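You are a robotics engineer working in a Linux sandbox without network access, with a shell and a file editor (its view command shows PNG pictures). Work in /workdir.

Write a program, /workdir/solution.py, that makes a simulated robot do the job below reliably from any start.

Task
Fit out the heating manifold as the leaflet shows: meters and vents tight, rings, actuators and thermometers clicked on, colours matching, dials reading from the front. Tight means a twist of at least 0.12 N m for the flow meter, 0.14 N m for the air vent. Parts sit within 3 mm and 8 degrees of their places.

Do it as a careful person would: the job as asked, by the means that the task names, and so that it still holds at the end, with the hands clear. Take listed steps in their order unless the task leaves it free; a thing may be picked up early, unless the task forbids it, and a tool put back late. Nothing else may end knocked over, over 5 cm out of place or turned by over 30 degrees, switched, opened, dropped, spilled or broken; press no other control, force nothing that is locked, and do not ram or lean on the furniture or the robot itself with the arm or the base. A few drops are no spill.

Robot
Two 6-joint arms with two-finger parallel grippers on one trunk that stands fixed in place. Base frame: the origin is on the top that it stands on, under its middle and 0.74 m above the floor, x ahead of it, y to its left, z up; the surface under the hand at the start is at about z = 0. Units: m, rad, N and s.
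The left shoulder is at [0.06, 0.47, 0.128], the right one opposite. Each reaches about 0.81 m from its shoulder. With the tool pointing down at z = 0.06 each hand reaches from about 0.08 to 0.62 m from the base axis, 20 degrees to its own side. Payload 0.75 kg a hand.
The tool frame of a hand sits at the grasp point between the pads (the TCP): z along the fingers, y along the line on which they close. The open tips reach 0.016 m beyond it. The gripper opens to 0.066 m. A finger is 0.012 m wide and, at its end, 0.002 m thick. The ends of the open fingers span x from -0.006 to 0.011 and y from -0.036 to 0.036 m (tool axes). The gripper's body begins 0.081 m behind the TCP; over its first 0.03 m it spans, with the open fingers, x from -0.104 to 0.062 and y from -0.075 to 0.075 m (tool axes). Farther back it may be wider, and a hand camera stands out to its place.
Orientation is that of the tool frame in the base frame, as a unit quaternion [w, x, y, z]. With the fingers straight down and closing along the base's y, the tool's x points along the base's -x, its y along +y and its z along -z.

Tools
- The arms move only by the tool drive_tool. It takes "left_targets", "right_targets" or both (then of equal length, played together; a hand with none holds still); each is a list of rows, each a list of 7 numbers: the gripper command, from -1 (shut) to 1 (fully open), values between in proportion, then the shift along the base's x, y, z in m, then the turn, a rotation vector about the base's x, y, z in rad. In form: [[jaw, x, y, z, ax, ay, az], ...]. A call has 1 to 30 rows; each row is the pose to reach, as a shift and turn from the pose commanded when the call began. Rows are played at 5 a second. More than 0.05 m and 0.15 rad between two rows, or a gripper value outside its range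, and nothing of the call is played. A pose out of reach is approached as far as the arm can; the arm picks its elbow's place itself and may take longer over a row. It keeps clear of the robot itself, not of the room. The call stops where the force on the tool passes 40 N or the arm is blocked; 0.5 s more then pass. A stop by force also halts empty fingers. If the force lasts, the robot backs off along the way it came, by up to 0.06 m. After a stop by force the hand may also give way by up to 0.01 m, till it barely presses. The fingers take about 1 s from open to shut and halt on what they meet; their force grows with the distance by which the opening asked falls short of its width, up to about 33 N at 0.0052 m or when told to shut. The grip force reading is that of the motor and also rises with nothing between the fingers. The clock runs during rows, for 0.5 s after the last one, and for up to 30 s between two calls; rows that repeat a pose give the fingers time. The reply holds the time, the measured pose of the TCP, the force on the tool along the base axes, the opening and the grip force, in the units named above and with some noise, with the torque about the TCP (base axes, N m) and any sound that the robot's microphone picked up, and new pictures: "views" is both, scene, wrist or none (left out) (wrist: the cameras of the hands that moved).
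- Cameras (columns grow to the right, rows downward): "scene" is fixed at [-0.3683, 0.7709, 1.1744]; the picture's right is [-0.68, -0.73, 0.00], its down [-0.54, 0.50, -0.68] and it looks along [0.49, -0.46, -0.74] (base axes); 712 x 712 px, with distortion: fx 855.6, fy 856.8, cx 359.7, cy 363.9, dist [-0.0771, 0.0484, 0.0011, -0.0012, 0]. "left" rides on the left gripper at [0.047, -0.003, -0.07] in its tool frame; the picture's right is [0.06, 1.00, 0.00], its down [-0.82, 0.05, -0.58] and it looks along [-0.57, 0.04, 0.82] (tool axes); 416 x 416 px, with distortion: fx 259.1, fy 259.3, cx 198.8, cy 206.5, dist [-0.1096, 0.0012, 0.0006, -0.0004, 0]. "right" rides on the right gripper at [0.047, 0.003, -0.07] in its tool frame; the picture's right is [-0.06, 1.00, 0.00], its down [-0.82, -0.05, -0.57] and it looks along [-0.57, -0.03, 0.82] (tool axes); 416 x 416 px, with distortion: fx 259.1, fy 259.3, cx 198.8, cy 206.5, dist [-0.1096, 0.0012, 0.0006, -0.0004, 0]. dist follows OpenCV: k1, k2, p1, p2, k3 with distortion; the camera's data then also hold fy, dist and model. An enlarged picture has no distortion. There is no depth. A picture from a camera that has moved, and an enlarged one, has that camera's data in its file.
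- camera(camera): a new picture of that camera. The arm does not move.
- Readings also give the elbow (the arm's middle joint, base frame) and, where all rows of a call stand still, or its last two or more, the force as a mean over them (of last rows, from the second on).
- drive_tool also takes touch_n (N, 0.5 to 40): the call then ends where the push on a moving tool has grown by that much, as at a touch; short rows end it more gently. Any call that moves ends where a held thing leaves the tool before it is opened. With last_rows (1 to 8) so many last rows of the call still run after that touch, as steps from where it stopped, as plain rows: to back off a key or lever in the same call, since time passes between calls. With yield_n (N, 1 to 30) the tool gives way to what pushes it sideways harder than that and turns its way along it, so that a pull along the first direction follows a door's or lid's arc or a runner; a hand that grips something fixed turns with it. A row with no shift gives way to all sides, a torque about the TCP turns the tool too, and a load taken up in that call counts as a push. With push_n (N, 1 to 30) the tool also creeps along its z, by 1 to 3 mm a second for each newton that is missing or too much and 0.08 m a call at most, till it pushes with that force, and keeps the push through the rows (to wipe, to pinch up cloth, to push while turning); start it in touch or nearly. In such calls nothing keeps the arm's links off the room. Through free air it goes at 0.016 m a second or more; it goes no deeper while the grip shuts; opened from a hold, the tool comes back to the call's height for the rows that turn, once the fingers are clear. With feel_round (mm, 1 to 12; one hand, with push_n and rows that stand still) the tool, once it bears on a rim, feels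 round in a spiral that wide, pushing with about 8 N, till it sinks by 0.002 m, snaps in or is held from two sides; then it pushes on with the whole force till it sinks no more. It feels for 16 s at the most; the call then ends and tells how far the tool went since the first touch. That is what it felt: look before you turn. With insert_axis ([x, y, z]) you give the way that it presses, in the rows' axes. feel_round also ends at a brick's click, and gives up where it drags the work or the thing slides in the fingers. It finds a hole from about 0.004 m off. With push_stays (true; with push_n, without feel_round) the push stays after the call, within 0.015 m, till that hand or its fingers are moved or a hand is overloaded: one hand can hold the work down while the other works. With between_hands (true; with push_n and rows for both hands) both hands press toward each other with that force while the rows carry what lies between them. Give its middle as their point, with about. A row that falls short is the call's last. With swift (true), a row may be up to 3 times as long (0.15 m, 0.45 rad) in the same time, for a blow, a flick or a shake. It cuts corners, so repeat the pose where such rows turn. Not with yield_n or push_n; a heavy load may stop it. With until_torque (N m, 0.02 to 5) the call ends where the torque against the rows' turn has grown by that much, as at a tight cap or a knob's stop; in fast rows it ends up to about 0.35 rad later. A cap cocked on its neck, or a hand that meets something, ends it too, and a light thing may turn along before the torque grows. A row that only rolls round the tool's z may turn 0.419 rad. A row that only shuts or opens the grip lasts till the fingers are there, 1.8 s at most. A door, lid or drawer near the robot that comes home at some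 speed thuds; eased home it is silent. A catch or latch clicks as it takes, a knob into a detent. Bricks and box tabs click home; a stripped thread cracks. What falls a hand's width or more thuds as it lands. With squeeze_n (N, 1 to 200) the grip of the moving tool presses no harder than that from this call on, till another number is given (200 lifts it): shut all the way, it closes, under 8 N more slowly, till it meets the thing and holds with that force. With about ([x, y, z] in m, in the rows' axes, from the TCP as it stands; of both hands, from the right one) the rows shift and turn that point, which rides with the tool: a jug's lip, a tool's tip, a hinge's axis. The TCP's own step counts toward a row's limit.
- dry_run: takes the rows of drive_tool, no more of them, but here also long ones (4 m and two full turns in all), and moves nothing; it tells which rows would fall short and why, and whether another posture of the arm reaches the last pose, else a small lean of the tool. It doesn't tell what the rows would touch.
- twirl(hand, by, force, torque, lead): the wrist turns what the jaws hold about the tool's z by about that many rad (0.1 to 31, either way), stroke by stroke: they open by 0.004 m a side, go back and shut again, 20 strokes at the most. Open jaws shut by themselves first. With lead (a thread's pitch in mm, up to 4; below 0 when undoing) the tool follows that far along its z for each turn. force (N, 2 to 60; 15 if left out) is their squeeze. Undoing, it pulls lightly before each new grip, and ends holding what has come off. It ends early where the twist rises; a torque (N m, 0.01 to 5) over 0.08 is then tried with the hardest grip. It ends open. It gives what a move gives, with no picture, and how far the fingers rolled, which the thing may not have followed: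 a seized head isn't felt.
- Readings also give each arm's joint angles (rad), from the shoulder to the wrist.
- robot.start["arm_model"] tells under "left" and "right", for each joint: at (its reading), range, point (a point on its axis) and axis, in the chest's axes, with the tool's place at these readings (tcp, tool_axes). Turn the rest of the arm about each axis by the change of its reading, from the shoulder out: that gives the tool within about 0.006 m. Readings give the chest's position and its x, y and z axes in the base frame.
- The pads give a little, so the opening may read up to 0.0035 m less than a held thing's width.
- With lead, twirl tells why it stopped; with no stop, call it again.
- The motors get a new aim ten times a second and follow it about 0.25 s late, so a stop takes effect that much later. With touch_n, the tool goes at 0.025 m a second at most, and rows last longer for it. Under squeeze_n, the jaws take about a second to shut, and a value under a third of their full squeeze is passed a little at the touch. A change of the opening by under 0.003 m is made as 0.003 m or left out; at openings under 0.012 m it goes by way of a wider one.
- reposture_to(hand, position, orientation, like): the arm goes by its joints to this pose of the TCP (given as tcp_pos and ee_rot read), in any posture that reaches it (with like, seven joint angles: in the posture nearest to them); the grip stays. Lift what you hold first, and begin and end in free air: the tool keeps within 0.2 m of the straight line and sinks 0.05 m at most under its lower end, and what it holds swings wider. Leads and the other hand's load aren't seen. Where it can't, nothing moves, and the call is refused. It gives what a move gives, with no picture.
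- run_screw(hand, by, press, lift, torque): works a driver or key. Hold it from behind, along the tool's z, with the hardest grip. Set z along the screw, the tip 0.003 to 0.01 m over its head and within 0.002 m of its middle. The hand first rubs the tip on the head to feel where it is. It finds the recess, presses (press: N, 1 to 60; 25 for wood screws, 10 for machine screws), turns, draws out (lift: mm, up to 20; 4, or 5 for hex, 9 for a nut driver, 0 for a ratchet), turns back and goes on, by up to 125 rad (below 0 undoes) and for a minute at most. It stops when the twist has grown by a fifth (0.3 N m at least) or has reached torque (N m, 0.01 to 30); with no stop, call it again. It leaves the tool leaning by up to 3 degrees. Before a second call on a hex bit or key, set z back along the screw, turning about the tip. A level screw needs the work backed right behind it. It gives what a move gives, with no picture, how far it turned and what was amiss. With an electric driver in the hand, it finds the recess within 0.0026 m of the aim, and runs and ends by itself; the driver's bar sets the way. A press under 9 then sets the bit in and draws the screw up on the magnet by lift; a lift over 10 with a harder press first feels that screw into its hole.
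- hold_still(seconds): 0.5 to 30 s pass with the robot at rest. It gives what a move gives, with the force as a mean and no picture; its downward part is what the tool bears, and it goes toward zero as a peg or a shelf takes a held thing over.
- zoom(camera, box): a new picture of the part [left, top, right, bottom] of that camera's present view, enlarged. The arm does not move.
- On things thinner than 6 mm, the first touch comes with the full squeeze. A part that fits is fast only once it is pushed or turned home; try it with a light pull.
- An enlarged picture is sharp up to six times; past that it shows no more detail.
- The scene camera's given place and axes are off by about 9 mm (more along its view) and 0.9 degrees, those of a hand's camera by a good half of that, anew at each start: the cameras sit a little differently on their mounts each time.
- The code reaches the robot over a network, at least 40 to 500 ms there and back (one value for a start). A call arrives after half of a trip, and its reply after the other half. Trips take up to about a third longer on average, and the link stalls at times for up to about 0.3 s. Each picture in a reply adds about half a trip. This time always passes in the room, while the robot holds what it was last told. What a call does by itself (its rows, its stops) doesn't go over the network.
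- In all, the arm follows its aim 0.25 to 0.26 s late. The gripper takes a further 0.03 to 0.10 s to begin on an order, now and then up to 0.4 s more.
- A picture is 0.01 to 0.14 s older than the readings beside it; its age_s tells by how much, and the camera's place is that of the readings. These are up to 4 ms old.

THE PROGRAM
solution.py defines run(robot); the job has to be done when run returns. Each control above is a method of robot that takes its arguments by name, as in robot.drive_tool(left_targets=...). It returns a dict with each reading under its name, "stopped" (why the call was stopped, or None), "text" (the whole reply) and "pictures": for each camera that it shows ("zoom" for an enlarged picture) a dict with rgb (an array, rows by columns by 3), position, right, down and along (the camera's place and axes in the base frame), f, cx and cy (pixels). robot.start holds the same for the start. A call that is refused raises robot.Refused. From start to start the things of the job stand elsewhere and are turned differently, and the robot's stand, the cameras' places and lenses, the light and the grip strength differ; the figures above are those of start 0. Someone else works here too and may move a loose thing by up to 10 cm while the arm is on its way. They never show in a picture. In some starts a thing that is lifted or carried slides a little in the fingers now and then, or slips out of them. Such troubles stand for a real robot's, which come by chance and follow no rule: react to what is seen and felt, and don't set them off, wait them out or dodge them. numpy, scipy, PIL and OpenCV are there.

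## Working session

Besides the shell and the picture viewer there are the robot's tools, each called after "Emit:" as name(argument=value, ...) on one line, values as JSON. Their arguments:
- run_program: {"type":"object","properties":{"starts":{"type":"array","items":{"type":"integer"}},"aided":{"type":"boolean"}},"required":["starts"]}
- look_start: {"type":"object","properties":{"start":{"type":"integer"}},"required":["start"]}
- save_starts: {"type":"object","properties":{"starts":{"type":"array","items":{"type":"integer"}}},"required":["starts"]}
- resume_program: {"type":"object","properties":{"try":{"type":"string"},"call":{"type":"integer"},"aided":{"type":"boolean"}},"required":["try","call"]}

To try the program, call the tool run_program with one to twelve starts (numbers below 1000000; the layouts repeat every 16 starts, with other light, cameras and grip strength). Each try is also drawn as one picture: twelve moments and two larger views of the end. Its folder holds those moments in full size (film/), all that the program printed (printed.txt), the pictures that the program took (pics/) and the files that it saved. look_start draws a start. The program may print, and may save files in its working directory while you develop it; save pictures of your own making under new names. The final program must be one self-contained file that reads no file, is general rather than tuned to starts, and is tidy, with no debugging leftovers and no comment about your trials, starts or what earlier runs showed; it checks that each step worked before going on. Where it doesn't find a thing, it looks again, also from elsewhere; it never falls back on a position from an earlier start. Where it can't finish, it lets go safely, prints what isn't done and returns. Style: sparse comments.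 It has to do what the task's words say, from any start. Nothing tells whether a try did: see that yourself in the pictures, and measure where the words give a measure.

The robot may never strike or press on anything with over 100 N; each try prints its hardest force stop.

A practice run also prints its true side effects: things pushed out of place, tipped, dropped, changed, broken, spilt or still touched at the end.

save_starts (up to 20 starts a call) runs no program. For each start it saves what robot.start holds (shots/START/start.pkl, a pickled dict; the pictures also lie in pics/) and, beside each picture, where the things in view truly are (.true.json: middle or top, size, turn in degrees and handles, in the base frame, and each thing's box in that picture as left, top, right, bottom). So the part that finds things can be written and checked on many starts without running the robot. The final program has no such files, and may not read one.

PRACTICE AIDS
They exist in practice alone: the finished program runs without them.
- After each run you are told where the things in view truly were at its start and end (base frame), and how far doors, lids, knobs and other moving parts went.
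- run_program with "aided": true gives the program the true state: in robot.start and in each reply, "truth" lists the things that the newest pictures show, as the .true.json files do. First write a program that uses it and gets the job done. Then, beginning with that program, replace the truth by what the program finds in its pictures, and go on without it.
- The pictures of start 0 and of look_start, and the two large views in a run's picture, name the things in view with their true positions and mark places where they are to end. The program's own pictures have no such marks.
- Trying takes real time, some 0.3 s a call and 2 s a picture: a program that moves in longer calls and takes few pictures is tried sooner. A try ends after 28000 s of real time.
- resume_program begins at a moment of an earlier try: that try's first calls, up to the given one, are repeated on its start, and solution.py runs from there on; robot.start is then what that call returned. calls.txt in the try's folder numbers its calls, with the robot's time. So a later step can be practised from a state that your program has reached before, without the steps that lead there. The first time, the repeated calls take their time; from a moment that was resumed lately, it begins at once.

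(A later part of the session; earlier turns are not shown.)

```bash
cd /workdir; cat src/d_arm.py
```

```text
# ---------------------------------------------------------------- the arms

JOINTS = (0, 1, 3, 4, 5, 6)
OPEN = 0.066
# Prior of the calibration: joint offsets, camera mount (shift, turn), base (shift, turn).
CALIBRATION = np.r_[0.015, 0.012, 0.015, 0.055, 0.04, 0.055, [0.005] * 3, [0.007] * 3,
                    0.03, 0.03, 0.005, 0.004, 0.004, 0.012]
BAND = np.array([0.0042, 0.002, 0.003, 0.0015, 0.001, 0.005])
STIFFNESS = np.array([60, 265, 227, 20, 70, 20])
READING_NOISE = np.r_[[0.00025] * 3, [0.0012] * 3]
# The robot keeps these points of a hand about this far from the foot of its arm.
HAND_POINTS = np.array([(6, -26, -24), (6, 26, -24), (-5, -19, -94), (-5, 19, -94)]) * MM
FOOT_DISTANCES = np.array([138, 138, 168, 168]) * MM


class Mishap(Exception):
    """Something did not go as planned; the step has to look again."""


def floats(values):
    return [float(v) for v in values]


def about(point, v):
    R = rot(v)
    return Pose(point - R @ point, R)


class Chain:
    """Kinematics of one arm as its motors see it."""

    def __init__(self, model, chest):
        self.axes, self.points, whole = [], [], Pose(chest)
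        for j in JOINTS:
            axis, point = np.array(model["axis"][j]), np.array(model["point"][j])
            self.axes.append(whole.R @ unit(axis))
            self.points.append(whole(point))
            whole = whole * about(point, -unit(axis) * model["at"][j])
        self.tool = whole * Pose(model["tcp"], np.array(model["tool_axes"]).T)
        self.tool.R = rot(rotvec(self.tool.R))
        self.limits = np.array([model["range"][j] for j in JOINTS])
        self.shoulder, self.elbow, self.wrist = self.points[1], self.points[2], self.points[4]
        self.upper, self.fore = norm(self.elbow - self.shoulder), norm(self.wrist - self.elbow)
        self.wrist_in_tool = self.tool.inv()(self.wrist)

    def forward(self, q):
        """The tool's pose, and each joint's axis and a point on it."""
        whole, axes, points = Pose(), [], []
        for axis, point, angle in zip(self.axes, self.points, q):
            axes.append(whole.R @ axis)
            points.append(whole(point))
            whole = whole * about(point, axis * angle)
        return whole * self.tool, np.array(axes), np.array(points)

    def pose(self, q):
        return self.forward(q)[0]

    def jacobian(self, q, point=None):
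        tool, axes, points = self.forward(q)
        return np.r_[np.cross(axes, (tool.p if point is None else point) - points).T, axes.T]

    def inverse(self, pose, polish=2):
        """Elbow-up joint angles for a pose, and how far the wrist is from full stretch."""
        def elevation(v):
            return np.arctan2(v[2], v[0])

        to = pose(self.wrist_in_tool) - self.shoulder
        slack = self.upper + self.fore - norm(to)
        span = np.clip(norm(to), 0.05, self.upper + self.fore - 1e-4)
        upper = np.arctan2(to[2], np.hypot(*to[:2])) + np.arccos(
            (self.upper ** 2 + span ** 2 - self.fore ** 2) / (2 * self.upper * span))
        bend = np.arccos((span ** 2 - self.upper ** 2 - self.fore ** 2) / (2 * self.upper * self.fore))
        q = np.zeros(6)
        q[0] = np.arctan2(to[1], to[0]) * self.axes[0][2]
        q[1] = elevation(self.elbow - self.shoulder) - upper
        q[2] = wrap(elevation(self.wrist - self.elbow) - (upper - bend) - q[1])
        rest = self.pose(q).R.T @ pose.R
        roll, pitch = self.tool.R.T @ self.axes[3], self.tool.R.T @ self.axes[4]
        frame = np.c_[roll, pitch, np.cross(roll, pitch)]
        q[3:] = Rotation.from_matrix(frame.T @ rest @ frame).as_euler("XYX")
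        q[5] *= np.sign(self.axes[3] @ self.axes[5])
        for _ in range(polish if slack > 0.002 else 0):
            q += np.linalg.lstsq(self.jacobian(q), pose.minus(self.pose(q)), rcond=1e-3)[0]
        return q, slack


class Arm:
    """An arm that learns from its camera where its hand truly is, and allows for its joints' friction."""

    def __init__(self, robot, name):
        self.robot, self.name = robot, name
        self.chain = Chain(robot.start["arm_model"][name], robot.start["chest position"])
        self.forget()
        self.lean = np.zeros(6)
        self.jaw = 1.0
        self.held = self.hold = None
        self.target = None
        self.sounds = ""
        self.read(robot.start)
        self.aim = self.reading.R
        self.mount = self.reading.inv() * View(robot.start["pictures"][name]).given

    def read(self, reply):
        w, x, y, z = reply[self.name + "_ee_rot"]
        self.reading = Pose(reply[self.name + "_tcp_pos"], Rotation.from_quat([x, y, z, w]).as_matrix())
        self.q = self.chain.inverse(self.reading)[0]
        self.width = reply[self.name + "_gripper_width"]
        self.force = np.array(reply[self.name + "_ft_force"])
        self.torque = np.array(reply[self.name + "_ft_torque"])
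        self.sounds += str(reply.get("heard") or "")

    # ---- where the hand truly is

    def forget(self):
        self.error, self.error_covariance = np.zeros(18), np.diag(CALIBRATION ** 2)
        self.sightings, self.local = [], np.zeros(3)

    def base(self):
        return Pose(self.error[12:15] + self.local) * about(self.chain.shoulder, self.error[15:])

    @property
    def shoulder(self):
        return self.chain.shoulder + self.error[12:15]

    def true_pose(self, q):
        return self.base() * self.chain.pose(q + self.error[:6])

    @property
    def pose(self):
        return self.true_pose(self.q)

    @property
    def true_mount(self):
        return self.mount.moved(self.error[6:9], self.error[9:12])

    def joints_for(self, pose, polish=2):
        q, slack = self.chain.inverse(self.base().inv() * pose, polish)
        return q - self.error[:6], slack

    def allows(self, q):
        inside = np.all((q > self.chain.limits[:, 0] + 0.05) & (q < self.chain.limits[:, 1] - 0.05))
        return inside and abs(q[3]) < 1.5 and q[4] > 0.25

    def cramp(self, tool):
        """By about how much a pose is too near to the arm's foot."""
        return np.max(FOOT_DISTANCES - np.linalg.norm(tool(HAND_POINTS) - (*self.shoulder[:2], 0.03), axis=1))

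    def reaches(self, pose, spare=0.007):
        q, slack = self.joints_for(pose, 0)
        return slack > spare and self.allows(q)

    def within_reach(self, pose):
        """The pose, with the fingers swung outwards as far as the arm needs to get there."""
        sideways = unit(np.cross(pose.p - self.shoulder, EZ))
        for angle in np.arange(0, 1.0, 0.01):
            swung = pose.moved(0, sideways * angle)
            if norm(swung(self.chain.wrist_in_tool) - self.shoulder) < self.chain.upper + self.chain.fore - 0.004:
                if swung.p[2] < 0.06 or self.joints_for(swung, 0)[0][4] < self.chain.limits[4, 1] - 0.04:
                    break
        return swung

    def camera_model(self, q):
        """The camera's pose and its derivative by the calibration; for q None, in the tool's frame."""
        slope = np.zeros((6, 18))
        if q is None:
            slope[:, 6:12] = np.eye(6)
            return self.true_mount, slope
        tool = self.true_pose(q)
        camera = tool * self.true_mount
        slope[:, :6] = self.chain.jacobian(q + self.error[:6], self.base().inv()(camera.p))
        slope[:, 6:12] = np.kron(np.eye(2), tool.R)
        slope[:, 12:] = np.eye(6)
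        slope[:3, 15:] = np.cross(np.eye(3), camera.p - self.chain.shoulder).T
        return camera, slope

    def calibrate(self, q, camera, covariance):
        self.sightings.append((q, camera, np.linalg.inv(covariance)))
        if len(self.sightings) > 50:
            del self.sightings[20]
        for _ in range(4 if len(self.sightings) < 12 else 1):
            normal = np.diag(CALIBRATION ** -2)
            pull = -normal @ self.error
            for q, seen, information in self.sightings:
                expected, slope = self.camera_model(q)
                miss = seen.minus(expected)
                weight = information / (1 + (miss @ information @ miss / 40 if len(self.sightings) > 8 else 0))
                normal = normal + slope.T @ weight @ slope
                pull = pull + slope.T @ weight @ miss
            self.error_covariance = np.linalg.inv(normal)
            self.error = self.error + self.error_covariance @ pull

    def fingers(self, tool=None):
        tool = self.pose if tool is None else tool
        return [(FINGERS[side], tool * Pose(side * EY * self.width / 2)) for side in (-1, 1)]

    def look(self):
        """A picture, taken again if the hand had not come to rest."""
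        for _ in range(3):
            reply = self.robot.camera(camera=self.name)
            self.sounds += str(reply.get("heard") or "")
            view = View(reply["pictures"][self.name])
            before, self.reading = self.reading, view.given * self.mount.inv()
            if norm(self.reading.minus(before) / READING_NOISE) < 2.5:
                break
        view.q = self.q = self.chain.inverse(self.reading)[0]
        view.pose = self.camera_model(view.q)[0]
        return view

    def sight(self, view, bodies, chosen, on_hand=False, focus=None):
        """Fits bodies of known place and learns from it; what error is left at the focus is allowed for locally."""
        q, self.local = None if on_hand else view.q, np.zeros(3)
        view.pose, slope = self.camera_model(q)
        noise = np.diag(READING_NOISE ** 2) * (0.2 if on_hand else 1)
        prior = slope @ self.error_covariance @ slope.T + 9 * noise
        fit = Fit(view, bodies, chosen, view.pose.p, np.linalg.cholesky(prior).T)
        spread = np.sqrt(np.trace(prior[:3, :3])) / 0.15 + np.sqrt(np.trace(prior[3:, 3:]))
        if spread > 0.03:
            fit.search((12, 8, 4) if spread > 0.06 else (5,), 9000 if spread > 0.06 else 600)
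        fit.refine((4, 3, 2, 1.5) if spread > 0.03 else (3, 1.5, 1.5))
        seen = fit.motion().inv() * view.pose
        good = fit.count > (40 if on_hand else 90) and fit.share > 0.5
        if good:
            information = np.linalg.inv(fit.covariance) - 0.999 * np.eye(6)
            unbiased = np.linalg.solve(information, np.linalg.solve(fit.covariance, fit.x))
            covariance = fit.freedom.T @ np.linalg.inv(information) @ fit.freedom
            self.calibrate(q, fit.motion(unbiased).inv() * view.pose, 3 * covariance + noise)
            if focus is not None:
                self.local = np.clip(0.7 * (focus - (self.camera_model(q)[0] * seen.inv())(focus)), -0.002, 0.002)
        view.pose = self.camera_model(view.q)[0]
        return good

    # ---- moving

    def lag(self, q, lean):
        """How far the joints' aim lies beyond where they come to rest."""
        _, axes, points = self.chain.forward(q)
        lever = np.cross(axes, points[5] - points)[:, 2]
        return lean * (BAND + np.abs(lever) * (0, 0.018, 0.012, 0, 0, 0)) + lever * (0, 0.035, 0.03, 0, 0, 0)

    def present_aim(self):
        """The joints' aim: known from the last move if the hand bears on something, else from where it rests."""
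        return self.q + self.lag(self.q, self.lean) if self.target is None else self.target

    def send(self, rows, target):
        rows = [[self.jaw] + floats(row) for row in rows]
        reply = self.robot.drive_tool(**{self.name + "_targets": rows})
        self.read(reply)
        stopped = reply["stopped"] or ""
        last = re.search(r"in row (\d+)", stopped)
        if "measured one" in stopped:
            self.aim, self.target, self.lean = self.reading.R, self.q, np.zeros(6)
        else:
            self.aim = rot(rows[min(int(last[1]), len(rows)) - 1 if last else -1][4:]) @ self.aim
            self.target = None if stopped else target
        return stopped

    def play(self, aims, jaw=None, bearing=False):
        """Sends the rows for a list of joint aims."""
        self.jaw = self.jaw if jaw is None else float(np.clip(2 * jaw / OPEN - 1, -1, 1))
        miss = rotvec(self.aim @ self.chain.pose(aims[0]).R.T)
        offset = np.r_[0, 0, 0, np.linalg.lstsq(self.chain.jacobian(aims[0])[3:, 3:], miss, rcond=0.05)[0]]
        poses = [self.chain.pose(aims[0] + offset)]
        for before, q in zip(aims, aims[1:]):
            step = self.chain.pose(q + offset).minus(poses[-1])
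            count = int(max(norm(step[:3]) / 0.047, norm(step[3:]) / 0.14)) + 1
            poses += [self.chain.pose(between + offset) for between in np.linspace(before, q, count + 1)[1:]]
        stopped = ""
        while len(poses) > 1 and not stopped:
            rows = []
            for pose in poses[1:31]:
                row = pose.minus(poses[0])
                if rows and norm(row[3:]) > 2.6:
                    break
                rows.append(row)
            poses = poses[len(rows):]
            stopped = self.send(rows, aims[-1] if bearing else None)
        if stopped and not bearing:
            raise Mishap(stopped)

    def roll(self, by):
        """Turns the last joint alone, clockwise as seen from the wrist; returns the twist that it meets."""
        count, sense = int(abs(by) / 0.415) + 1, np.sign(self.chain.axes[5] @ self.chain.tool.axis)
        rows = [np.r_[0, 0, 0, self.aim[:, 2] * by * (k + 1) / count] for k in range(count)]
        self.lean[5] = sense * np.sign(by)
        stopped = self.send(rows, self.present_aim() + sense * by * np.eye(6)[5])
        if stopped:
            raise Mishap(stopped)
        return -self.torque @ self.reading.axis

    def anchor(self):
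        """Tells the arm outright where it is, so that the way in which the tool is aimed is known."""
        aim = self.chain.pose(self.q + self.lag(self.q, 0))
        x, y, z, w = Rotation.from_matrix(aim.R).as_quat()
        self.read(self.robot.reposture_to(hand=self.name, position=floats(aim.p), orientation=floats([w, x, y, z]),
                                          like=floats(np.insert(self.q, 2, 0))))
        self.aim, self.target, self.lean = aim.R, None, np.zeros(6)

    def way(self, corners, start=None, step=0.01):
        """Joint angles along a way from corner to corner (true poses) that bends round the shoulder."""
        way, centre = [self.q if start is None else start], self.shoulder * (1, 1, 0)
        for corner in corners:
            first, last = way[-1], self.joints_for(self.within_reach(corner))[0]
            begin = self.true_pose(first)
            a, b = begin.p - centre, corner.p - centre
            turn = heading(b) - heading(a)
            b, axis = rot(-EZ * turn) @ b, rot(-EZ * turn) @ corner.axis
            count = int(max(norm(corner.p - begin.p), abs(last[5] - first[5]) / 10, norm(axis - begin.axis) / 3) / step)
            for t in np.arange(1, count + 1) / (count + 1):
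                bent = Pose(a + t * (b - a), rot(t * swing(begin.axis, axis)) @ begin.R)
                q = self.joints_for(self.within_reach(Pose(centre, rot(EZ * t * turn)) * bent), 0)[0]
                q[5] = first[5] + t * (last[5] - first[5])
                way.append(q)
            way.append(last)
        return np.array(way)

    def permits(self, tool, opening):
        """Whether the robot would let the hand come down to a pose, which it won't close to its own body."""
        if self.cramp(tool) < -0.04 and norm(self.base().inv()(tool.p)[:2]) > 0.22:
            return True
        deeper = tool.moved(0.002 * (unit(self.shoulder - tool.p) - EZ))
        way = self.way([self.pose.moved(EZ * 0.1), tool.moved(EZ * 0.15), deeper], step=0.03)
        origin = Pose(self.chain.pose(self.present_aim()).p, self.aim)
        rows = [[2 * opening / OPEN - 1] + floats(self.chain.pose(way[k]).minus(origin))
                for k in np.linspace(1, len(way) - 1, 14).round().astype(int)]
        reply = self.robot.dry_run(**{self.name + "_targets": rows})
        return not re.search(r"14 \(row \d+: the arm would meet (?!the other)", reply["text"])

    def follow(self, corners, speed=0.04, jaw=None, bearing=False):
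        """Goes along the corners at so many metres a row, easing out at the end."""
        way = self.way(corners)
        steps = [self.chain.pose(b).minus(self.chain.pose(a)) for a, b in zip(way, way[1:])]
        cost = np.r_[0, np.cumsum([max(norm(s[:3]) / speed, norm(s[3:]) / 0.125, 1e-6) for s in steps])]
        marks, rate = [cost[-1]], min(0.004 / speed, 0.5)
        while marks[-1] > 1e-9:
            marks.append(max(marks[-1] - min(rate, 0.35 + 0.5 * marks[-1]), 0))
            rate = min(2 * rate, 1)
        stops = np.array([np.interp(marks[::-1], cost, way[:, j]) for j in range(6)]).T
        aims = [self.present_aim()]
        for before, q in zip(stops, stops[1:]):
            self.lean = np.clip(self.lean + (q - before) / 0.001, -1, 1)
            aims.append(q + self.lag(q, self.lean))
        self.play(aims, jaw, bearing)

    def nudge(self, goal):
        """A short move in which each joint that has to turn is taken through its dead band."""
        aims = [self.present_aim()]
        wanted = self.joints_for(goal)[0] - self.q
        turns = np.abs(wanted) > (0.0005, 0.0006, 0.0007, 0.0015, 0.0015, 0.006)
        wanted, self.lean = wanted * turns, np.where(turns, np.sign(wanted), self.lean)
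        step = self.chain.jacobian(self.q) @ wanted
        count = int(max(norm(step[:3]) / 0.006, norm(step[3:]) / 0.05)) + 1
        aims += [q + self.lag(q, self.lean) for q in np.linspace(self.q, self.q + wanted, count + 1)[1:]]
        self.play(aims + aims[-1:])

    def settle(self, goal, tolerance, point=(0, 0, TIP), tries=3):
        """Nudges until a point that rides with the tool is where the goal puts it; returns the miss."""
        goal = self.within_reach(goal)
        for left in range(tries, -1, -1):
            miss = norm((goal(point) - self.pose(point)) * (1, 1, 0.5))
            if not left or miss < tolerance and norm(goal.minus(self.pose)[3:]) < 0.02:
                return miss
            self.nudge(goal)

    def bear(self, goal, force=0.0):
        """Aims at a pose near by and bears straight down there, whatever holds the hand back."""
        q = self.joints_for(goal)[0]
        loaded = q - force * self.chain.jacobian(q)[2] / STIFFNESS
        first = self.present_aim()
        self.lean = np.clip((loaded - self.q) / 0.005, -1, 1)
        last = loaded + self.lag(q, self.lean)
        count = int(norm(self.chain.pose(last).p - self.chain.pose(first).p) / 0.006) + 1
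        self.play([*np.linspace(first, last, count + 1), last], bearing=True)

    def grip(self, opening):
        self.play([self.present_aim()] * 2, opening, self.target is not None)


def hand_pose(p, yaw, tilt=0.0):
    """Fingers down; yaw is the way the camera looks, and tilt swings the fingers that way."""
    return Pose(p, rot(EZ * yaw) @ rot(-EY * tilt) @ DOWN)
```

```bash
cd /workdir; cat src/f_plan.py
```

```text
# ---------------------------------------------------------------- planning

YAWS = np.arange(24) * np.pi / 12
TILTS = (0, 0.2, -0.2, 0.45, -0.45, 0.7, -0.7, 0.87)
BANKS = (0, 0.3, -0.3, 0.55, -0.55)
PLAY, TURNING_PLAY = 12 * MM, 9 * MM
MARGINS = np.interp(hand_skin(0)[:, 2], [-0.081, TIP], [0.02, 0.005])
NOWHERE = (np.inf, None)
# The cost of setting a thing down on the way.
DETOUR = 10


def cheapest(options):
    return min(options, key=lambda option: option[0], default=NOWHERE)


def slant(hold):
    """The angle between the fingers and the axis of what they hold; 0 for a grip from its top."""
    return float(np.arctan2(hold.axis[0], -hold.axis[2]))


class Room:
    """The obstacles of one moment, without the thing that is being handled."""

    def __init__(self, world, but=None):
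        bodies = [(EASEL_BULK if solids is EASEL else solids, pose) for solids, pose in world.bodies([but])] + world.robot
        self.shunned = world.shunned
        self.solids = [(solid, pose.inv()) for solids, pose in bodies for solid in solids]
        corners = [pose(solid.corners) for solids, pose in bodies for solid in solids]
        self.low, self.high = (np.array([limit(c, 0) for c in corners]) for limit in (np.min, np.max))

    def shares(self, points, margins):
        """For the table and each obstacle near by, the smallest share of a margin that the points leave."""
        margins = np.broadcast_to(margins, len(points))
        shares = [np.min(points[:, 2] / margins)]
        low, high = points.min(0) - margins.max(), points.max(0) + margins.max()
        for k in np.flatnonzero(np.all((self.low < high) & (self.high > low), 1)):
            solid, inverse = self.solids[k]
            near = points[:, 2] - margins < self.high[k, 2]
            if near.any():
                shares.append(np.min(solid.distance(inverse(points[near])) / margins[near]))
        return np.minimum(shares, 1)

    def space(self, points):
        return np.min([solid.distance(inverse(points)) for solid, inverse in self.solids], 0)

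    def cost(self, arm, tool, opening):
        """How awkward a pose of the hand is; infinite if it is out of reach or collides."""
        q, slack = arm.joints_for(tool, 0)
        if slack < 0.006 or not arm.allows(q):
            return np.inf
        shares = self.shares(tool(hand_skin(opening)), MARGINS)
        if shares.min() < 0.15 or arm.cramp(tool) > 0.015:
            return np.inf
        apart = np.array([norm(tool.minus(other) / np.repeat([0.04, 0.6], 3)) for other in self.shunned])
        failures = np.sum(2 * np.exp(-apart ** 2) + 4 * (apart < 0.25))
        posture = 0.2 * q[3] ** 2 + 2 * max(0.6 - q[4], 0) + 0.06 * q[5] ** 2 + 20 * max(0.025 - slack, 0)
        leaning = 3 * (1 + tool.axis[2]) + 4 * abs(tool.R[2, 1])
        return 3 * np.sum((1 - shares) ** 2) + posture + leaning + 200 * max(arm.cramp(tool) + 0.015, 0) + failures


def grasps(thing, arm):
    """Poses of the hand that take a thing across its diameter; round a lying one the hand may bank."""
    kind, pose = thing.kind, thing.pose
    floor = pose(kind.corners)[:, 2].min() + 2 * MM
    tips = np.array([(x * MM, side * (kind.width + PLAY) / 2, TIP) for x in (-1.5, 8.7) for side in (-1, 1)])
    yaws = YAWS[np.abs(np.cos(YAWS) * pose.axis[1] - np.sin(YAWS) * pose.axis[0]) < 0.135]
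    for yaw, tilt, bank in itertools.product(yaws, TILTS, BANKS if abs(pose.axis[2]) < 0.9 else [0]):
        tool = hand_pose(pose(EZ * (kind.grip + 5 * MM)), yaw, tilt)
        across = tool.R[:, 1]
        tool = tool.moved(0, swing(across, across - (across @ pose.axis) * pose.axis)).moved(0, pose.axis * bank)
        angle = abs(slant(tool.inv() * pose))
        tool.p -= tool.R @ (2.5 * MM, 0, TIP - (5 + 3 * np.sin(angle)) * MM)
        if angle < 1.2:
            tool.p += pose.axis * max(kind.grip - (pose.inv() * tool)(tips)[:, 2].min(), 0)
        tool.p += tool.axis * np.clip((floor - tool(tips)[:, 2].min()) / tool.axis[2], -4.5 * MM, 0)
        if thing.upright:
            # Close to the arm's foot the fingertips only just span the thing's axis.
            out = np.cross(across, EZ) * np.sign(np.cross(across, EZ) @ (tool.p - arm.shoulder))
            tool.p += out * max(min(arm.cramp(tool) + 0.015, np.max((pose.p - tool(tips)) @ out) - 3 * MM), 0)
        yield tool


class Plan:
    """Finds the next move that brings a thing nearer to a site: onto it, upright within reach, or onto its side."""

    def __init__(self, world, arms, thing, site):
        self.arms, self.thing, self.kind, self.site = arms, thing, thing.kind, site
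        self.room = Room(world, thing)
        self.middle, self.trunk = world.manifold.p, world.robot[0][1].p
        self.opening = self.kind.width + PLAY
        self.known = {}

    def remembered(self, method, arm, hold):
        yaw = round(heading(hold.inv().R[:, 1]) / 0.1) if self.kind.dial else 0
        key = method.__name__, arm.name, round(slant(hold) / 0.05), yaw
            self.known[key] = method(arm, hold)

    def turned(self, hold, tilt):
        """The orientations in which a held thing can be let go with its axis at this tilt."""
        carried = Pose(R=DOWN) * hold
        turn = swing(carried.axis, [np.copysign(np.sin(tilt), carried.axis[0]), 0, np.cos(tilt)])
        return [rot(EZ * yaw) @ rot(turn) @ carried.R for yaw in YAWS] if norm(turn) < 1.15 else []

    def onto_site(self, arm, hold):
        """Cost and pose of the hand where it lets go of the thing on its site."""
        kind, p = self.kind, self.site.pose.p
        if abs(slant(hold)) > (0.8 if kind.dial else 0.3):
            return NOWHERE
        options = []
        for R in [self.site.pose.R] * kind.dial + self.turned(hold, 0):
            tool = Pose([*p[:2], kind.entered if kind.threaded else kind.seat], R) * hold.inv()
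            if arm.reaches(Pose([*p[:2], kind.rim + 3 * MM], R) * hold.inv(), 0.003):
                blind = 1 + tool.R[:, 0] @ unit((self.middle - p) * (1, 1, 0))
                askew = abs(self.site.askew(tool * hold))
                cost = self.room.cost(arm, tool, self.opening) + 0.25 * blind + 6 * (askew > 0.01) + askew
                options.append((cost, tool))
        return cheapest(options)

    def spots(self, arms):
        """Free places on the table that suit these arms, the best first."""
        grid = np.stack(np.meshgrid(np.arange(0.1, 0.5, 0.02), np.arange(-0.56, 0.57, 0.02), 0), -1).reshape(-1, 3)
        space = np.minimum(self.room.space(grid + 0.002 * EZ), self.room.space(grid + 0.05 * EZ)) - self.kind.radius
        cost = np.linalg.norm(grid - self.thing.pose.p * (1, 1, 0), axis=1) - 30 * np.minimum(space, 0.06)
        cost += 12 * np.maximum(0.2 - np.linalg.norm(grid - self.trunk, axis=1), 0)
        for arm in arms:
            reach = np.linalg.norm((grid - arm.shoulder)[:, :2], axis=1)
            cost += 12 * np.maximum(np.abs(reach - 0.36) - 0.08, 0) + 100 * (reach > 0.58)
        cost[space < 0.008] = np.inf
        spots = []
        while len(spots) < 4 and cost.min() < 50:
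            spots.append(grid[cost.argmin()])
            cost[np.linalg.norm(grid - spots[-1], axis=1) < 0.035] = np.inf
        return spots

    def onward(self, spot):
        """The cost of going on to the site from an upright stand."""
        if tuple(spot) not in self.known:
            self.known[tuple(spot)] = self.best(Thing(self.kind, Pose(spot)), self.onto_site)[0]
        return self.known[tuple(spot)]

    def righting(self, spot, R):
        """The cost of taking the thing from its side steeply enough to stand it up."""
        key = *spot, round(heading(R[:, 2]), 1)
            thing = Thing(self.kind, Pose(spot + EZ * self.kind.resting(R), R))
            self.known[key] = min(self.room.cost(arm, tool, self.opening) for arm in self.arms for tool in grasps(thing, arm)
                                  if abs(slant(tool.inv() * thing.pose)) < 0.9 and abs(tool.R[2, 1]) < 0.1)

    def setting(self, arm, hold, spot, R):
        tool = Pose(spot + EZ * self.kind.resting(R), R) * hold.inv()
        return self.room.cost(arm, tool, self.opening), tool

    def onto_table(self, arm, hold):
        """Cost and pose of the hand where it lets go of the thing on the way; a flat one may drop the last bit."""
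        kind, angle = self.kind, abs(slant(hold))
        finisher = min(self.arms, key=lambda arm: norm(arm.shoulder - self.site.pose.p))
        tilt = min(angle, 0.8) * (angle > 0.5 and kind.height < kind.width / 2)
        stands = self.turned(hold, tilt) if kind.tilts[0] == 0 else []
        for base, arms in ((DETOUR, {arm, finisher}), (2 * DETOUR, {arm})):
            for spot in self.spots(arms):
                cost, tool = cheapest(self.setting(arm, hold, spot, R) for R in stands)
                if cost < np.inf and (base > DETOUR or self.onward(spot) < np.inf):
                    return base + cost + 4 * tilt, tool
        options = []
        for spot, R in itertools.product(self.spots({arm}), self.turned(hold, kind.side)):
            cost, tool = self.setting(arm, hold, spot, R)
            if cost < np.inf:
                options.append((3 * DETOUR + cost + self.righting(spot, R), tool))
        return cheapest(options)

    def anywhere(self, arm, hold):
        """A pose in which the thing, however it hangs from the upright hand, is just above a free spot."""
        options = []
        for spot, yaw in itertools.product(self.spots({arm}), YAWS):
            tool = hand_pose(spot, yaw)
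            tool.p[2] = max(self.kind.resting((tool * hold).R) - (tool.R @ hold.p)[2], TIP + 0.003)
            options.append((self.room.cost(arm, tool, self.opening), tool))
        return cheapest(options)

    def best(self, thing, destination):
        """Cost, arm and grasp with which a thing gets to a destination most easily."""
        options = []
        for arm in self.arms:
            if norm((thing.middle - arm.shoulder)[:2]) < 0.72:
                options += [(self.room.cost(arm, tool, self.opening), arm, tool) for tool in grasps(thing, arm)]
        best = np.inf, None, None
        for cost, arm, tool in sorted(options, key=lambda option: option[0]):
            if cost + DETOUR * (destination == self.onto_table) >= best[0]:
                break
            cost += self.remembered(destination, arm, tool.inv() * thing.pose)[0]
            if cost < best[0] and arm.permits(tool, self.opening):
                best = cost, arm, tool
        return best


def site_grasp(arm, site, angle):
    """The grasp from above of the thing on a site, with the hand turned by an angle against its arm."""
    p = np.r_[site.pose.p[:2], max(site.thing.pose.p[2], site.kind.seat) + site.kind.grip + 2 * MM + TIP]
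    return hand_pose(p, heading(p - arm.shoulder) + angle)


def rolls(world, arm, site):
    """The widest range of the last joint through which an arm can turn the thing on a site."""
    room, angles = Room(world, site.thing), np.linspace(2.7, -2.7, 19)
    seated = EZ * min(site.kind.seat - site.thing.pose.p[2], 0) * site.kind.threaded
    free = [room.cost(arm, site_grasp(arm, site, angle).moved(seated), site.kind.width + TURNING_PLAY) < np.inf
            for angle in angles]
    runs, count = ndimage.label(free)
    return max((angles[runs == k + 1] for k in range(count)), key=len, default=[])


def route(world, arm, goal, opening, margin=0.022):
    """Corners of a way to the goal that is no higher and no more roundabout than it has to be."""
    room, start, rng = Room(world, arm.held), arm.pose, np.random.default_rng(0)
    outline = hand_skin(opening)
    if arm.held:
        outline = np.r_[outline, arm.hold(arm.held.kind.corners)]

    def raised(pose, height, reach=1.0, scatter=0.0):
        out = (pose.p - arm.shoulder + rng.normal(size=3) * scatter) * (1, 1, 0)
        p = arm.shoulder + unit(out) * np.clip(norm(out), 0.22 * (scatter > 0), reach)
        return Pose([*p[:2], pose.p[2] + max(height - pose(outline)[:, 2].min(), 0)], pose.R)

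    heights = [0.0] * (norm((goal.p - start.p)[:2]) < 0.03) + [0.08, 0.11, 0.15, 0.19, 0.23]
    plain = itertools.product(heights, (1.0, 0.4, 0.3), [0])
    roundabout = itertools.product((0.15, 0.19), (0.55, 0.4), [0.1] * 50)
    best = 0.1, None
    for height, reach, scatter in itertools.chain(plain, roundabout):
        if best[0] >= (0.4 if scatter else 1):
            break
        corners = [raised(start, height), raised(start, height, reach, scatter), raised(goal, height, reach, scatter),
                   raised(goal, height)]
        way = arm.way(corners[1:], arm.joints_for(arm.within_reach(corners[0]))[0], 0.025)
        share = 1.0
        for q in way[np.argsort(-np.abs(np.arange(len(way)) - len(way) / 2))]:
            share = min(share, room.shares(arm.true_pose(q)(outline), margin).min()) if arm.allows(q) or not scatter else 0
            if share <= best[0]:
                break
        if share > best[0]:
            best = share + 0.05, corners + [goal]
    if best[1] is None:
        raise Mishap("no free way")
    return best[1]


def lookout(world, arms, active, points, weights):
    """The arm and pose that show most of the weighted points, and the share of each weight that is left then."""
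    options = []
    for arm, reach, azimuth, turn in itertools.product(arms, (0.2, 0.3, 0.4, 0.5), np.arange(-5, 6) * 0.33,
                                                       (0, 0.9, -0.9, 1.8, -1.8)):
        tool = hand_pose(arm.shoulder * (1, 1, 0) + rot(EZ * azimuth) @ (reach, 0, 0.175), azimuth + turn, -0.2)
        local = (tool * arm.true_mount).inv()(points)
        distance = np.linalg.norm(local, axis=1)
        seen = np.all(np.abs(local[:, :2]) < 0.7 * local[:, 2:], 1) * np.clip((SIGHT - 0.02 - distance) / 0.08, 0, 1)
        effort = 1 + 0.15 * (arm is not active) + 0.3 * norm(tool.p - arm.pose.p) + 0.02 * abs(turn)
        options.append((seen * np.where(local[:, 1] < 0, 1, 0.5) @ weights / effort, effort, arm, tool, seen))
    room, best, tried = Room(world), (0, None, None, None), 0
    for _, effort, arm, tool, seen in sorted(options, key=lambda option: -option[0]):
        if arm.reaches(tool) and room.shares(tool(hand_skin(OPEN)), 0.03).min() > 0.99:
            eye = tool(arm.true_mount.p)
            distance = np.linalg.norm(points - eye, axis=1)
            fingers = [(FINGERS[side], tool * Pose(side * EY * OPEN / 2)) for side in (-1, 1)]
            clear = cast(world.bodies() + world.robot + fingers, eye, (points - eye) / distance[:, None])[0] > distance
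            left = 1 - seen * np.where(clear, 0.93, 0.4)
            best = max(best, (seen * clear @ weights / effort, arm, tool, left), key=lambda option: option[0])
            tried += 1
            if tried == 14:
                break
    return best[1:]
```

```bash
cd /workdir; cat src/e_world.py
```

```text
# ---------------------------------------------------------------- what is where

class Thing:
    def __init__(self, kind, pose):
        self.kind, self.pose = kind, pose
        self.range = np.inf
        self.site = None
        self.held = False
        self.dial_read = False

    @property
    def body(self):
        return self.kind.solids, self.pose

    @property
    def middle(self):
        return self.pose(EZ * self.kind.height / 2)

    @property
    def upright(self):
        return self.pose.axis[2] > 0.97

    @property
    def loose(self):
        return self.site is None and not self.held

    def overlaps(self, other):
        return norm(self.middle - other.middle) < 0.4 * (self.kind.width + other.kind.width)


class Site:
    """The place of a part; under is the site of the part that carries it."""

    def __init__(self, kind, name, manifold, x, y, under=None):
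        self.kind, self.name, self.under = kind, f"{kind.name} {name}", under
        self.pose = manifold * Pose([x * MM, y * MM, kind.seat])
        self.thing = None
        self.clicked = self.done = False
        self.mishaps = 0

    def askew(self, pose):
        """By how much a dial in this pose is turned from the way it has to read."""
        return wrap(pose.yaw - self.pose.yaw) if self.kind.dial else 0.0


def locate(view, parts, others, starts, shift, turn, doubt=0.012):
    """The best fit and pose of some bodies that stand together on the table, from several starts."""
    results = []
    for x, y, yaw in starts:
        pose = Pose([x, y, 0], rot(EZ * yaw))
        for wide in (True, False):
            bodies = [(solids, pose * at) for solids, at in parts] + others
            play = freedom([shift, shift, 0], [0, 0, turn]) if wide else freedom(0.007, [doubt, doubt, 0.03])
            fit = Fit(view, bodies, range(len(parts)), pose.p, play, 4 if wide else 3)
            fit.search((12, 8, 5), 3000) if wide else fit.search((8, 4), 600).refine()
            pose = fit.motion() * pose
        results.append((fit, pose))
    return max(results, key=lambda result: result[0].count * result[0].share)


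def borne_out(fit, gain):
    """Whether edges and colours together show a thing; the clearer its edges, the less its colours count."""
    if fit.count >= 60:
        return gain > np.interp(fit.share, [0.42, 0.5, 0.6, 0.7], [3, 2, 1.4, -0.3])
    return fit.count >= 18 and fit.share > 0.6 and gain > np.interp(fit.share, [0.8, 0.95], [1.4, 1])


def flat(view, pose):
    """The pose on the table that looks the same from this view."""
    return Pose(view.on_level(view.project(pose.p), 0), rot(EZ * pose.yaw))


def dial_angle(view, pose, others):
    """How far the top of a dial's scale is turned from the x axis of its pose, or None if it can't be read."""
    angles, radii = np.meshgrid(np.radians(np.arange(360)), np.arange(4, 16, 0.5))
    x, y = radii * np.cos(angles), radii * np.sin(angles)
    points = pose(np.stack([x, y, 33.8 + 0 * x], -1) * MM)
    uv, distance = view.project(points), np.linalg.norm(points - view.pose.p, axis=-1)
    clear = view.free(uv) & (cast(others, view.pose.p, view.rays(uv).reshape(-1, 3))[0].reshape(x.shape) > distance)

    def spectrum(ink, weight):
        total, count = (ndimage.gaussian_filter1d(a, 25, mode="wrap") for a in (ink * weight, weight + 1e-6))
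        return np.fft.rfft(unit((ink - total / count) * weight * np.sqrt(radii)))

    wanted = spectrum(ndimage.map_coordinates(DIAL_PRINT, [180 - 10 * x, 180 - 10 * y], order=1), np.ones(x.shape))
    matches = []
    for shift in itertools.product(np.arange(-2, 3) * 0.5 * MM, repeat=2):
        ink = -np.log(view.sample(view.project(points + pose.R[:, :2] @ shift)).min(-1) + 10)
        matches.append(np.fft.irfft(spectrum(ink, clear) * wanted.conj()).sum(0))
    match = np.max(matches, 0)
    best = wrap(angles[0, match.argmax()])
    rival = match[np.abs(wrap(angles[0] - best)) > 0.3].max()
    return best if match.max() > max(0.55, 1.25 * rival) else None


class World:
    """The furniture and the parts, in a frame that is tied to the manifold as the scene camera first saw it."""

    def __init__(self):
        self.solids = manifold_solids()
        self.manifold = self.easel = self.tray = None
        self.easel_proof = 0
        self.robot = []
        self.things, self.sites, self.present = [], [], []
        self.lost = {kind: [] for kind in KINDS}
        # Poses of a hand that went wrong, and things that could not be had, while working on the present site.
        self.shunned, self.letdowns = [], []

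    def furniture(self):
        pieces = [(self.solids, self.manifold), (EASEL, self.easel), (TRAY, self.tray)]
        return [piece for piece in pieces if piece[1] is not None]

    def bodies(self, but=()):
        return self.furniture() + [thing.body for thing in self.things if thing not in but]

    def loose(self, kind):
        return [thing for thing in self.things if thing.kind is kind and thing.loose]

    def missing(self, kind):
        return max(kind.count - sum(thing.kind is kind for thing in self.things), 0)

    def lose(self, thing):
        self.things.remove(thing)
        self.lost[thing.kind].append(thing.middle)
        if thing.site:
            thing.site.thing, thing.site.clicked, thing.site.done = None, False, False

    # ---- furniture

    def find_furniture(self, view, doubt):
        """Looks for the manifold and what stands round it; doubt is how far off the camera's axes may be."""
        dark = ndimage.binary_opening(view.rgb.max(2) < 0.55 * np.median(view.rgb.max(2)), iterations=5)
        view.blocked = ndimage.binary_dilation(dark, iterations=3)
        starts = [(0.3, y, 0) for y in (-0.2, -0.08, 0.04, 0.16, 0.28)]
        fit, pose = locate(view, [(self.solids, Pose())], [], starts, 0.06, 0.2, doubt)
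        if fit.count > 110 and fit.share > 0.52:
            self.manifold = self.manifold or flat(view, pose)
            view.pose = self.manifold * pose.inv() * view.pose
            self.find_easel(view, [])
            self.find_tray(view)

    def find_easel(self, view, hand):
        starts = [(*self.manifold([0.16, y, 0])[:2], self.manifold.yaw + turn)
                  for y in (-0.08, 0, 0.08) for turn in (-0.25, 0, 0.25)]
        fit, pose = locate(view, [(EASEL, Pose())], self.furniture()[:1] + hand, starts, 0.05, 0.12)
        if fit.count * fit.share >= self.easel_proof:
            self.easel, self.easel_proof = flat(view, pose), fit.count * fit.share

    def find_tray(self, view):
        stock = [THERMOMETERS["blue"], THERMOMETERS["red"], VENT, VENT] + [METER] * 4
        parts = [(TRAY, Pose())] + [(kind.solids, Pose(slot + EZ * (TRAY_TOP - kind.stem)))
                                    for kind, slot in zip(stock, SLOTS)]
        starts = [(x, y, yaw) for x in (0.27, 0.41) for y in (0.22, 0.33, 0.44, 0.55, 0.66) for yaw in (-0.3, 0.3)
                  if view.free(view.project([x, y, TRAY_TOP]))]
        if starts:
            fit, pose = locate(view, parts, self.furniture(), starts, 0.04, 0.2)
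            if fit.count > 150 and fit.share > 0.6:
                self.tray = flat(view, pose)

    def refit(self, view, hand, index, doubt):
        """The pose of a piece of furniture, corrected by a picture if it shows enough of it."""
        pose = self.furniture()[index][1]
        fit = Fit(view, self.bodies() + hand, [index], pose.p, freedom([doubt, doubt, 0], [0, 0, 6 * doubt]), 4)
        fit.search((7, 4), 600).refine()
        return fit.motion() * pose if fit.count > 60 and fit.share > 0.6 else pose

    def read_labels(self, views):
        """The colour of each station's label."""
        misfit = np.zeros((len(STATIONS), len(ROOMS)))
        for view in views:
            for row, y in zip(misfit, STATIONS):
                spots = [(x, y + dy, 4.2) for x in (-92, -89, -82, -79) for dy in range(-20, 21, 4)]
                patch = Patch(view, [(self.solids, self.manifold)], view.project(self.manifold(np.array(spots) * MM)))
                row += patch.misfit[patch.seen][:, [STUFF.index(colour) for colour in ROOMS]].sum(0)
        rooms = [ROOMS[k] for k in linear_sum_assignment(misfit)[1]]
        self.solids = manifold_solids(rooms)
        return rooms

    def lay_out(self, rooms):
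        """The sites in the leaflet's order."""
        def site(kind, name, x, y, under=None):
            self.sites.append(Site(kind, name, self.manifold, x, y, under))
            return self.sites[-1]

        stations = list(zip(rooms, STATIONS))
        meters = [(room, y, site(METER, "for " + room, ROW, y)) for room, y in stations[::-1]]
        site(VENT, "on the supply bar", ROW, VENT_Y)
        site(VENT, "on the return bar", -ROW, VENT_Y)
        for room, y, meter in meters:
            site(COLLAR, "for " + room, ROW, y, meter)
        rings = [(room, y, site(RING, "for " + room, -ROW, y)) for room, y in stations]
        for room, y, ring in rings:
            site(ACTUATORS[room], "on its valve", -ROW, y, ring)
        site(THERMOMETERS["red"], "on the supply bar", ROW, WELL_Y)
        site(THERMOMETERS["blue"], "on the return bar", -ROW, WELL_Y)

    def levels(self, p):
        """The heights on which a thing may rest over this point."""
        x, y, _ = self.manifold.inv()(p) / MM
        if self.tray and TRAY[0].distance(self.tray.inv()([[p[0], p[1], 0.01]]))[0] < 0:
            return [TRAY_TOP]
        for solids, pose, margin in [(EASEL_BULK, self.easel, 0)] + [(*body, 0.02) for body in self.robot]:
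            if solids[0].distance(pose.inv()([[p[0], p[1], 0.002]]))[0] < margin:
                return []
        if -97.5 < x < 77.5 and -180 < y < 210:
            return [4 * MM] + [58 * MM] * bool(abs(x) < 65)
        return [0.0]

    # ---- parts

    def judge(self, view, others, thing):
        """The pose of a resting thing that fits the picture, near to the one that it has; else None."""
        kind, middle, pose = thing.kind, thing.middle, thing.pose
        patch = patch_around(view, others, middle, kind.radius + 0.004)
        for play in (freedom([0.004, 0.004, 0.0004], [0, 0, 0 if abs(pose.axis[2]) > 0.999 else 0.15]),
                     freedom(0.004, 0.15)):
            near, far = (Fit(view, [(kind.solids, pose)] + others, [0], middle, play, 2.5) for _ in range(2))
            fit = max(near.refine(), far.search((7, 4), 500).refine(), key=lambda fit: fit.count)
            pose = fit.motion() * pose
            _, gain, in_sight = patch.gain((kind.solids, pose))
            if in_sight > 0.6 and borne_out(fit, gain):
                return pose
            if gain < -0.3 or norm(middle - view.pose.p) > 0.2:
                break
        return None

    def survey(self, view, hand):
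        """Drops the loose things that are gone, measures those seen better than before, and adds the new ones."""
        if self.tray is None:
            self.find_tray(view)
        elif view.inside(view.project(self.tray.p), 40) and norm(view.pose.p - self.tray.p) < SIGHT:
            self.tray = self.refit(view, hand, 2, 0.003)
        doubted, guesses, self.present = [], [], []
        for thing in list(self.things):
            distance = norm(thing.middle - view.pose.p)
            if thing.loose and distance < min(SIGHT, 2.5 * thing.range) and in_view(view, thing.middle):
                patch = patch_around(view, self.bodies([thing]) + hand, thing.middle, thing.kind.radius)
                total, gain, in_sight = patch.gain(thing.body)
                if in_sight > 0.7 and gain < -0.7:
                    self.lose(thing)
                elif in_sight > 0.6 and (distance < 0.85 * thing.range or gain < 1.2):
                    doubted.append(thing)
                    guesses.append((1.1 * total, Thing(thing.kind, thing.pose)))
        guesses += self.guesses(view, self.bodies(doubted) + hand)
        for _, guess in sorted(guesses, key=lambda guess: -guess[0] * (1.3 if guess[1].upright else 1)):
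            replaced = [thing for thing in self.things if guess.overlaps(thing)]
            given_up = sum(thing.kind is guess.kind and guess.overlaps(thing) for thing in self.letdowns) > 1
            if all(thing in doubted for thing in replaced) and not given_up:
                pose = self.judge(view, self.bodies(replaced) + hand, guess)
                if pose is not None:
                    thing = self.replace(replaced, guess.kind, pose)
                    thing.range = norm(thing.middle - view.pose.p)
                    doubted = [other for other in doubted if other not in replaced]
                    self.present.append(thing)
        for thing in self.present:
            if thing.kind.dial and thing.pose.axis[2] > 0.5 and thing.range < 0.3:
                self.read_dial(view, thing, hand)

    def replace(self, things, kind, pose):
        """Puts a thing in the place of some others; one of its kind among them is taken to be the same."""
        thing = next((thing for thing in things if thing.kind is kind), Thing(kind, pose))
        thing.pose = Pose(pose.p, rot(swing(thing.pose.axis, pose.axis)) @ thing.pose.R)
        self.things = [other for other in self.things if other not in things] + [thing]
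        return thing

    def check_site(self, view, site, hand):
        """Whether the site's thing is there; measures how high it stands and how its dial is turned."""
        thing, kind = site.thing, site.kind
        others = self.bodies([thing]) + hand
        pose = Pose([*site.pose.p[:2], kind.seat if site.clicked else thing.pose.p[2]], thing.pose.R)
        play = freedom([0.0004, 0.0004, 0.0004 if site.clicked else 0.003], [0.01, 0.01, 0])
        fit = Fit(view, [(kind.solids, pose)] + others, [0], pose.p, play, 2.5).search((4,), 300).refine()
        fitted = fit.motion() * pose
        good = fit.count >= 15 and fit.share > 0.55 and norm((fitted.p - pose.p)[:2]) < 0.002
        thing.pose = Pose([*pose.p[:2], fitted.p[2]], pose.R) if good else pose
        if kind.dial:
            self.read_dial(view, thing, hand)
        gain = patch_around(view, others, thing.middle, kind.radius).gain(thing.body)[1]
        return gain > (-0.3 if good or site.clicked else 0.7)

    def read_dial(self, view, thing, hand):
        angle = dial_angle(view, thing.pose, self.bodies([thing]) + hand)
        if angle is not None:
            thing.pose, thing.dial_read = thing.pose * Pose(R=rot(EZ * angle)), True
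        return angle

    def guesses(self, view, bodies):
        """Things that would account for patches of colour that the bodies do not explain, each with its score."""
        kinds = [kind for kind in KINDS if self.missing(kind) or self.loose(kind)]
        grid = np.stack(np.meshgrid(*(np.arange(0, n, 2) for n in view.size)), -1)
        whole = Patch(view, bodies, grid.reshape(-1, 2), 4)
        shape = grid.shape[:2]
        expected = whole.stuff.reshape(shape)
        usual = np.min([np.where(ndimage.binary_dilation(expected == stuff, iterations=2).ravel(),
                                 whole.misfit[:, stuff], np.inf) for stuff in np.unique(expected)], 0)
        floor = view.on_level(grid, 0.02).reshape(-1, 3)
        leaflet = ndimage.binary_dilation(whole.owner.reshape(shape) == 1, iterations=3).ravel()
        near = (np.linalg.norm(floor - view.pose.p, axis=1) < SIGHT) & ~leaflet
        guesses = []
        for kind, (stuff, height) in [(kind, mark) for kind in kinds for mark in kind.marks[:2 if self.lost[kind] else 1]]:
            marked = near & (whole.misfit[:, stuff] < np.minimum(usual - 1, 0))
            labels, count = ndimage.label(ndimage.binary_closing(marked.reshape(shape), iterations=2))
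            sizes = np.bincount(labels.ravel() * marked, minlength=count + 1)
            for label in np.argsort(-sizes[1:])[:8] + 1:
                if sizes[label] < 7:
                    break
                uv = grid.reshape(-1, 2)[(labels.ravel() == label) & marked].mean(0)
                across = kind.width * view.f[0] / 2 / norm(view.on_level(uv, 0.03) - view.pose.p)
                if 0.06 * across ** 2 < sizes[label] < 4 * across ** 2:
                    guesses += self.postures(view, bodies, kind, uv, stuff, height)
        stands = [Thing(site.kind, Pose([*site.pose.p[:2], site.kind.entered])) for site in self.sites
                  if site.thing is None and self.lost[site.kind] and (site.under is None or site.under.done)]
        stands += [Thing(kind, self.tray * Pose(slot + EZ * (TRAY_TOP - kind.stem)))
                   for kind in kinds if kind.stem and self.tray for slot in SLOTS]
        for thing in stands:
            if self.missing(thing.kind) and in_view(view, thing.middle) and norm(thing.middle - view.pose.p) < SIGHT:
                total, gain, _ = whole.gain(thing.body)
                guesses += [(1.2 * total, thing)] * bool(gain > 0)
        return guesses

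    def postures(self, view, bodies, kind, uv, stuff, height):
        """The likeliest ways in which a thing rests whose mark shows at this pixel."""
        patch = patch_around(view, bodies, view.on_level(uv, 0.03), 1.6 * kind.radius, 44)
        guesses = []
        for level in (0.0, TRAY_TOP) + (4 * MM, 58 * MM) * bool(self.lost[kind]):
            for tilt in kind.tilts:
                options = []
                for yaw in np.arange(16) * np.pi / 8 if 0.1 < tilt < 3 else [0]:
                    R = rot(EZ * yaw) @ rot(EY * tilt)
                    z = kind.resting(R, level) - kind.stem * (tilt == 0 and level == TRAY_TOP)
                    mark = view.on_level(uv, z + R[2, 2] * height)
                    thing = Thing(kind, Pose(mark - R[:, 2] * height, R))
                    if level not in self.levels(thing.middle):
                        continue
                    shown = patch.rays[cast([thing.body], patch.eye, patch.rays)[1] == stuff]
                    if len(shown):
                        thing.pose.p += mark - view.on_level(view.project(patch.eye + shown.mean(0)), mark[2])
                        total, gain, in_sight = patch.gain(thing.body)
                        options += [(total, thing)] * bool(gain > 0.4 and in_sight > 0.6)
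                guesses += sorted(options, key=lambda option: -option[0])[:1]
        return guesses


SIGHT = 0.42


def in_view(view, point):
    off = point - view.pose.p
    return off @ view.pose.axis > 0.6 * norm(off) and view.inside(view.project(point), 8)
```

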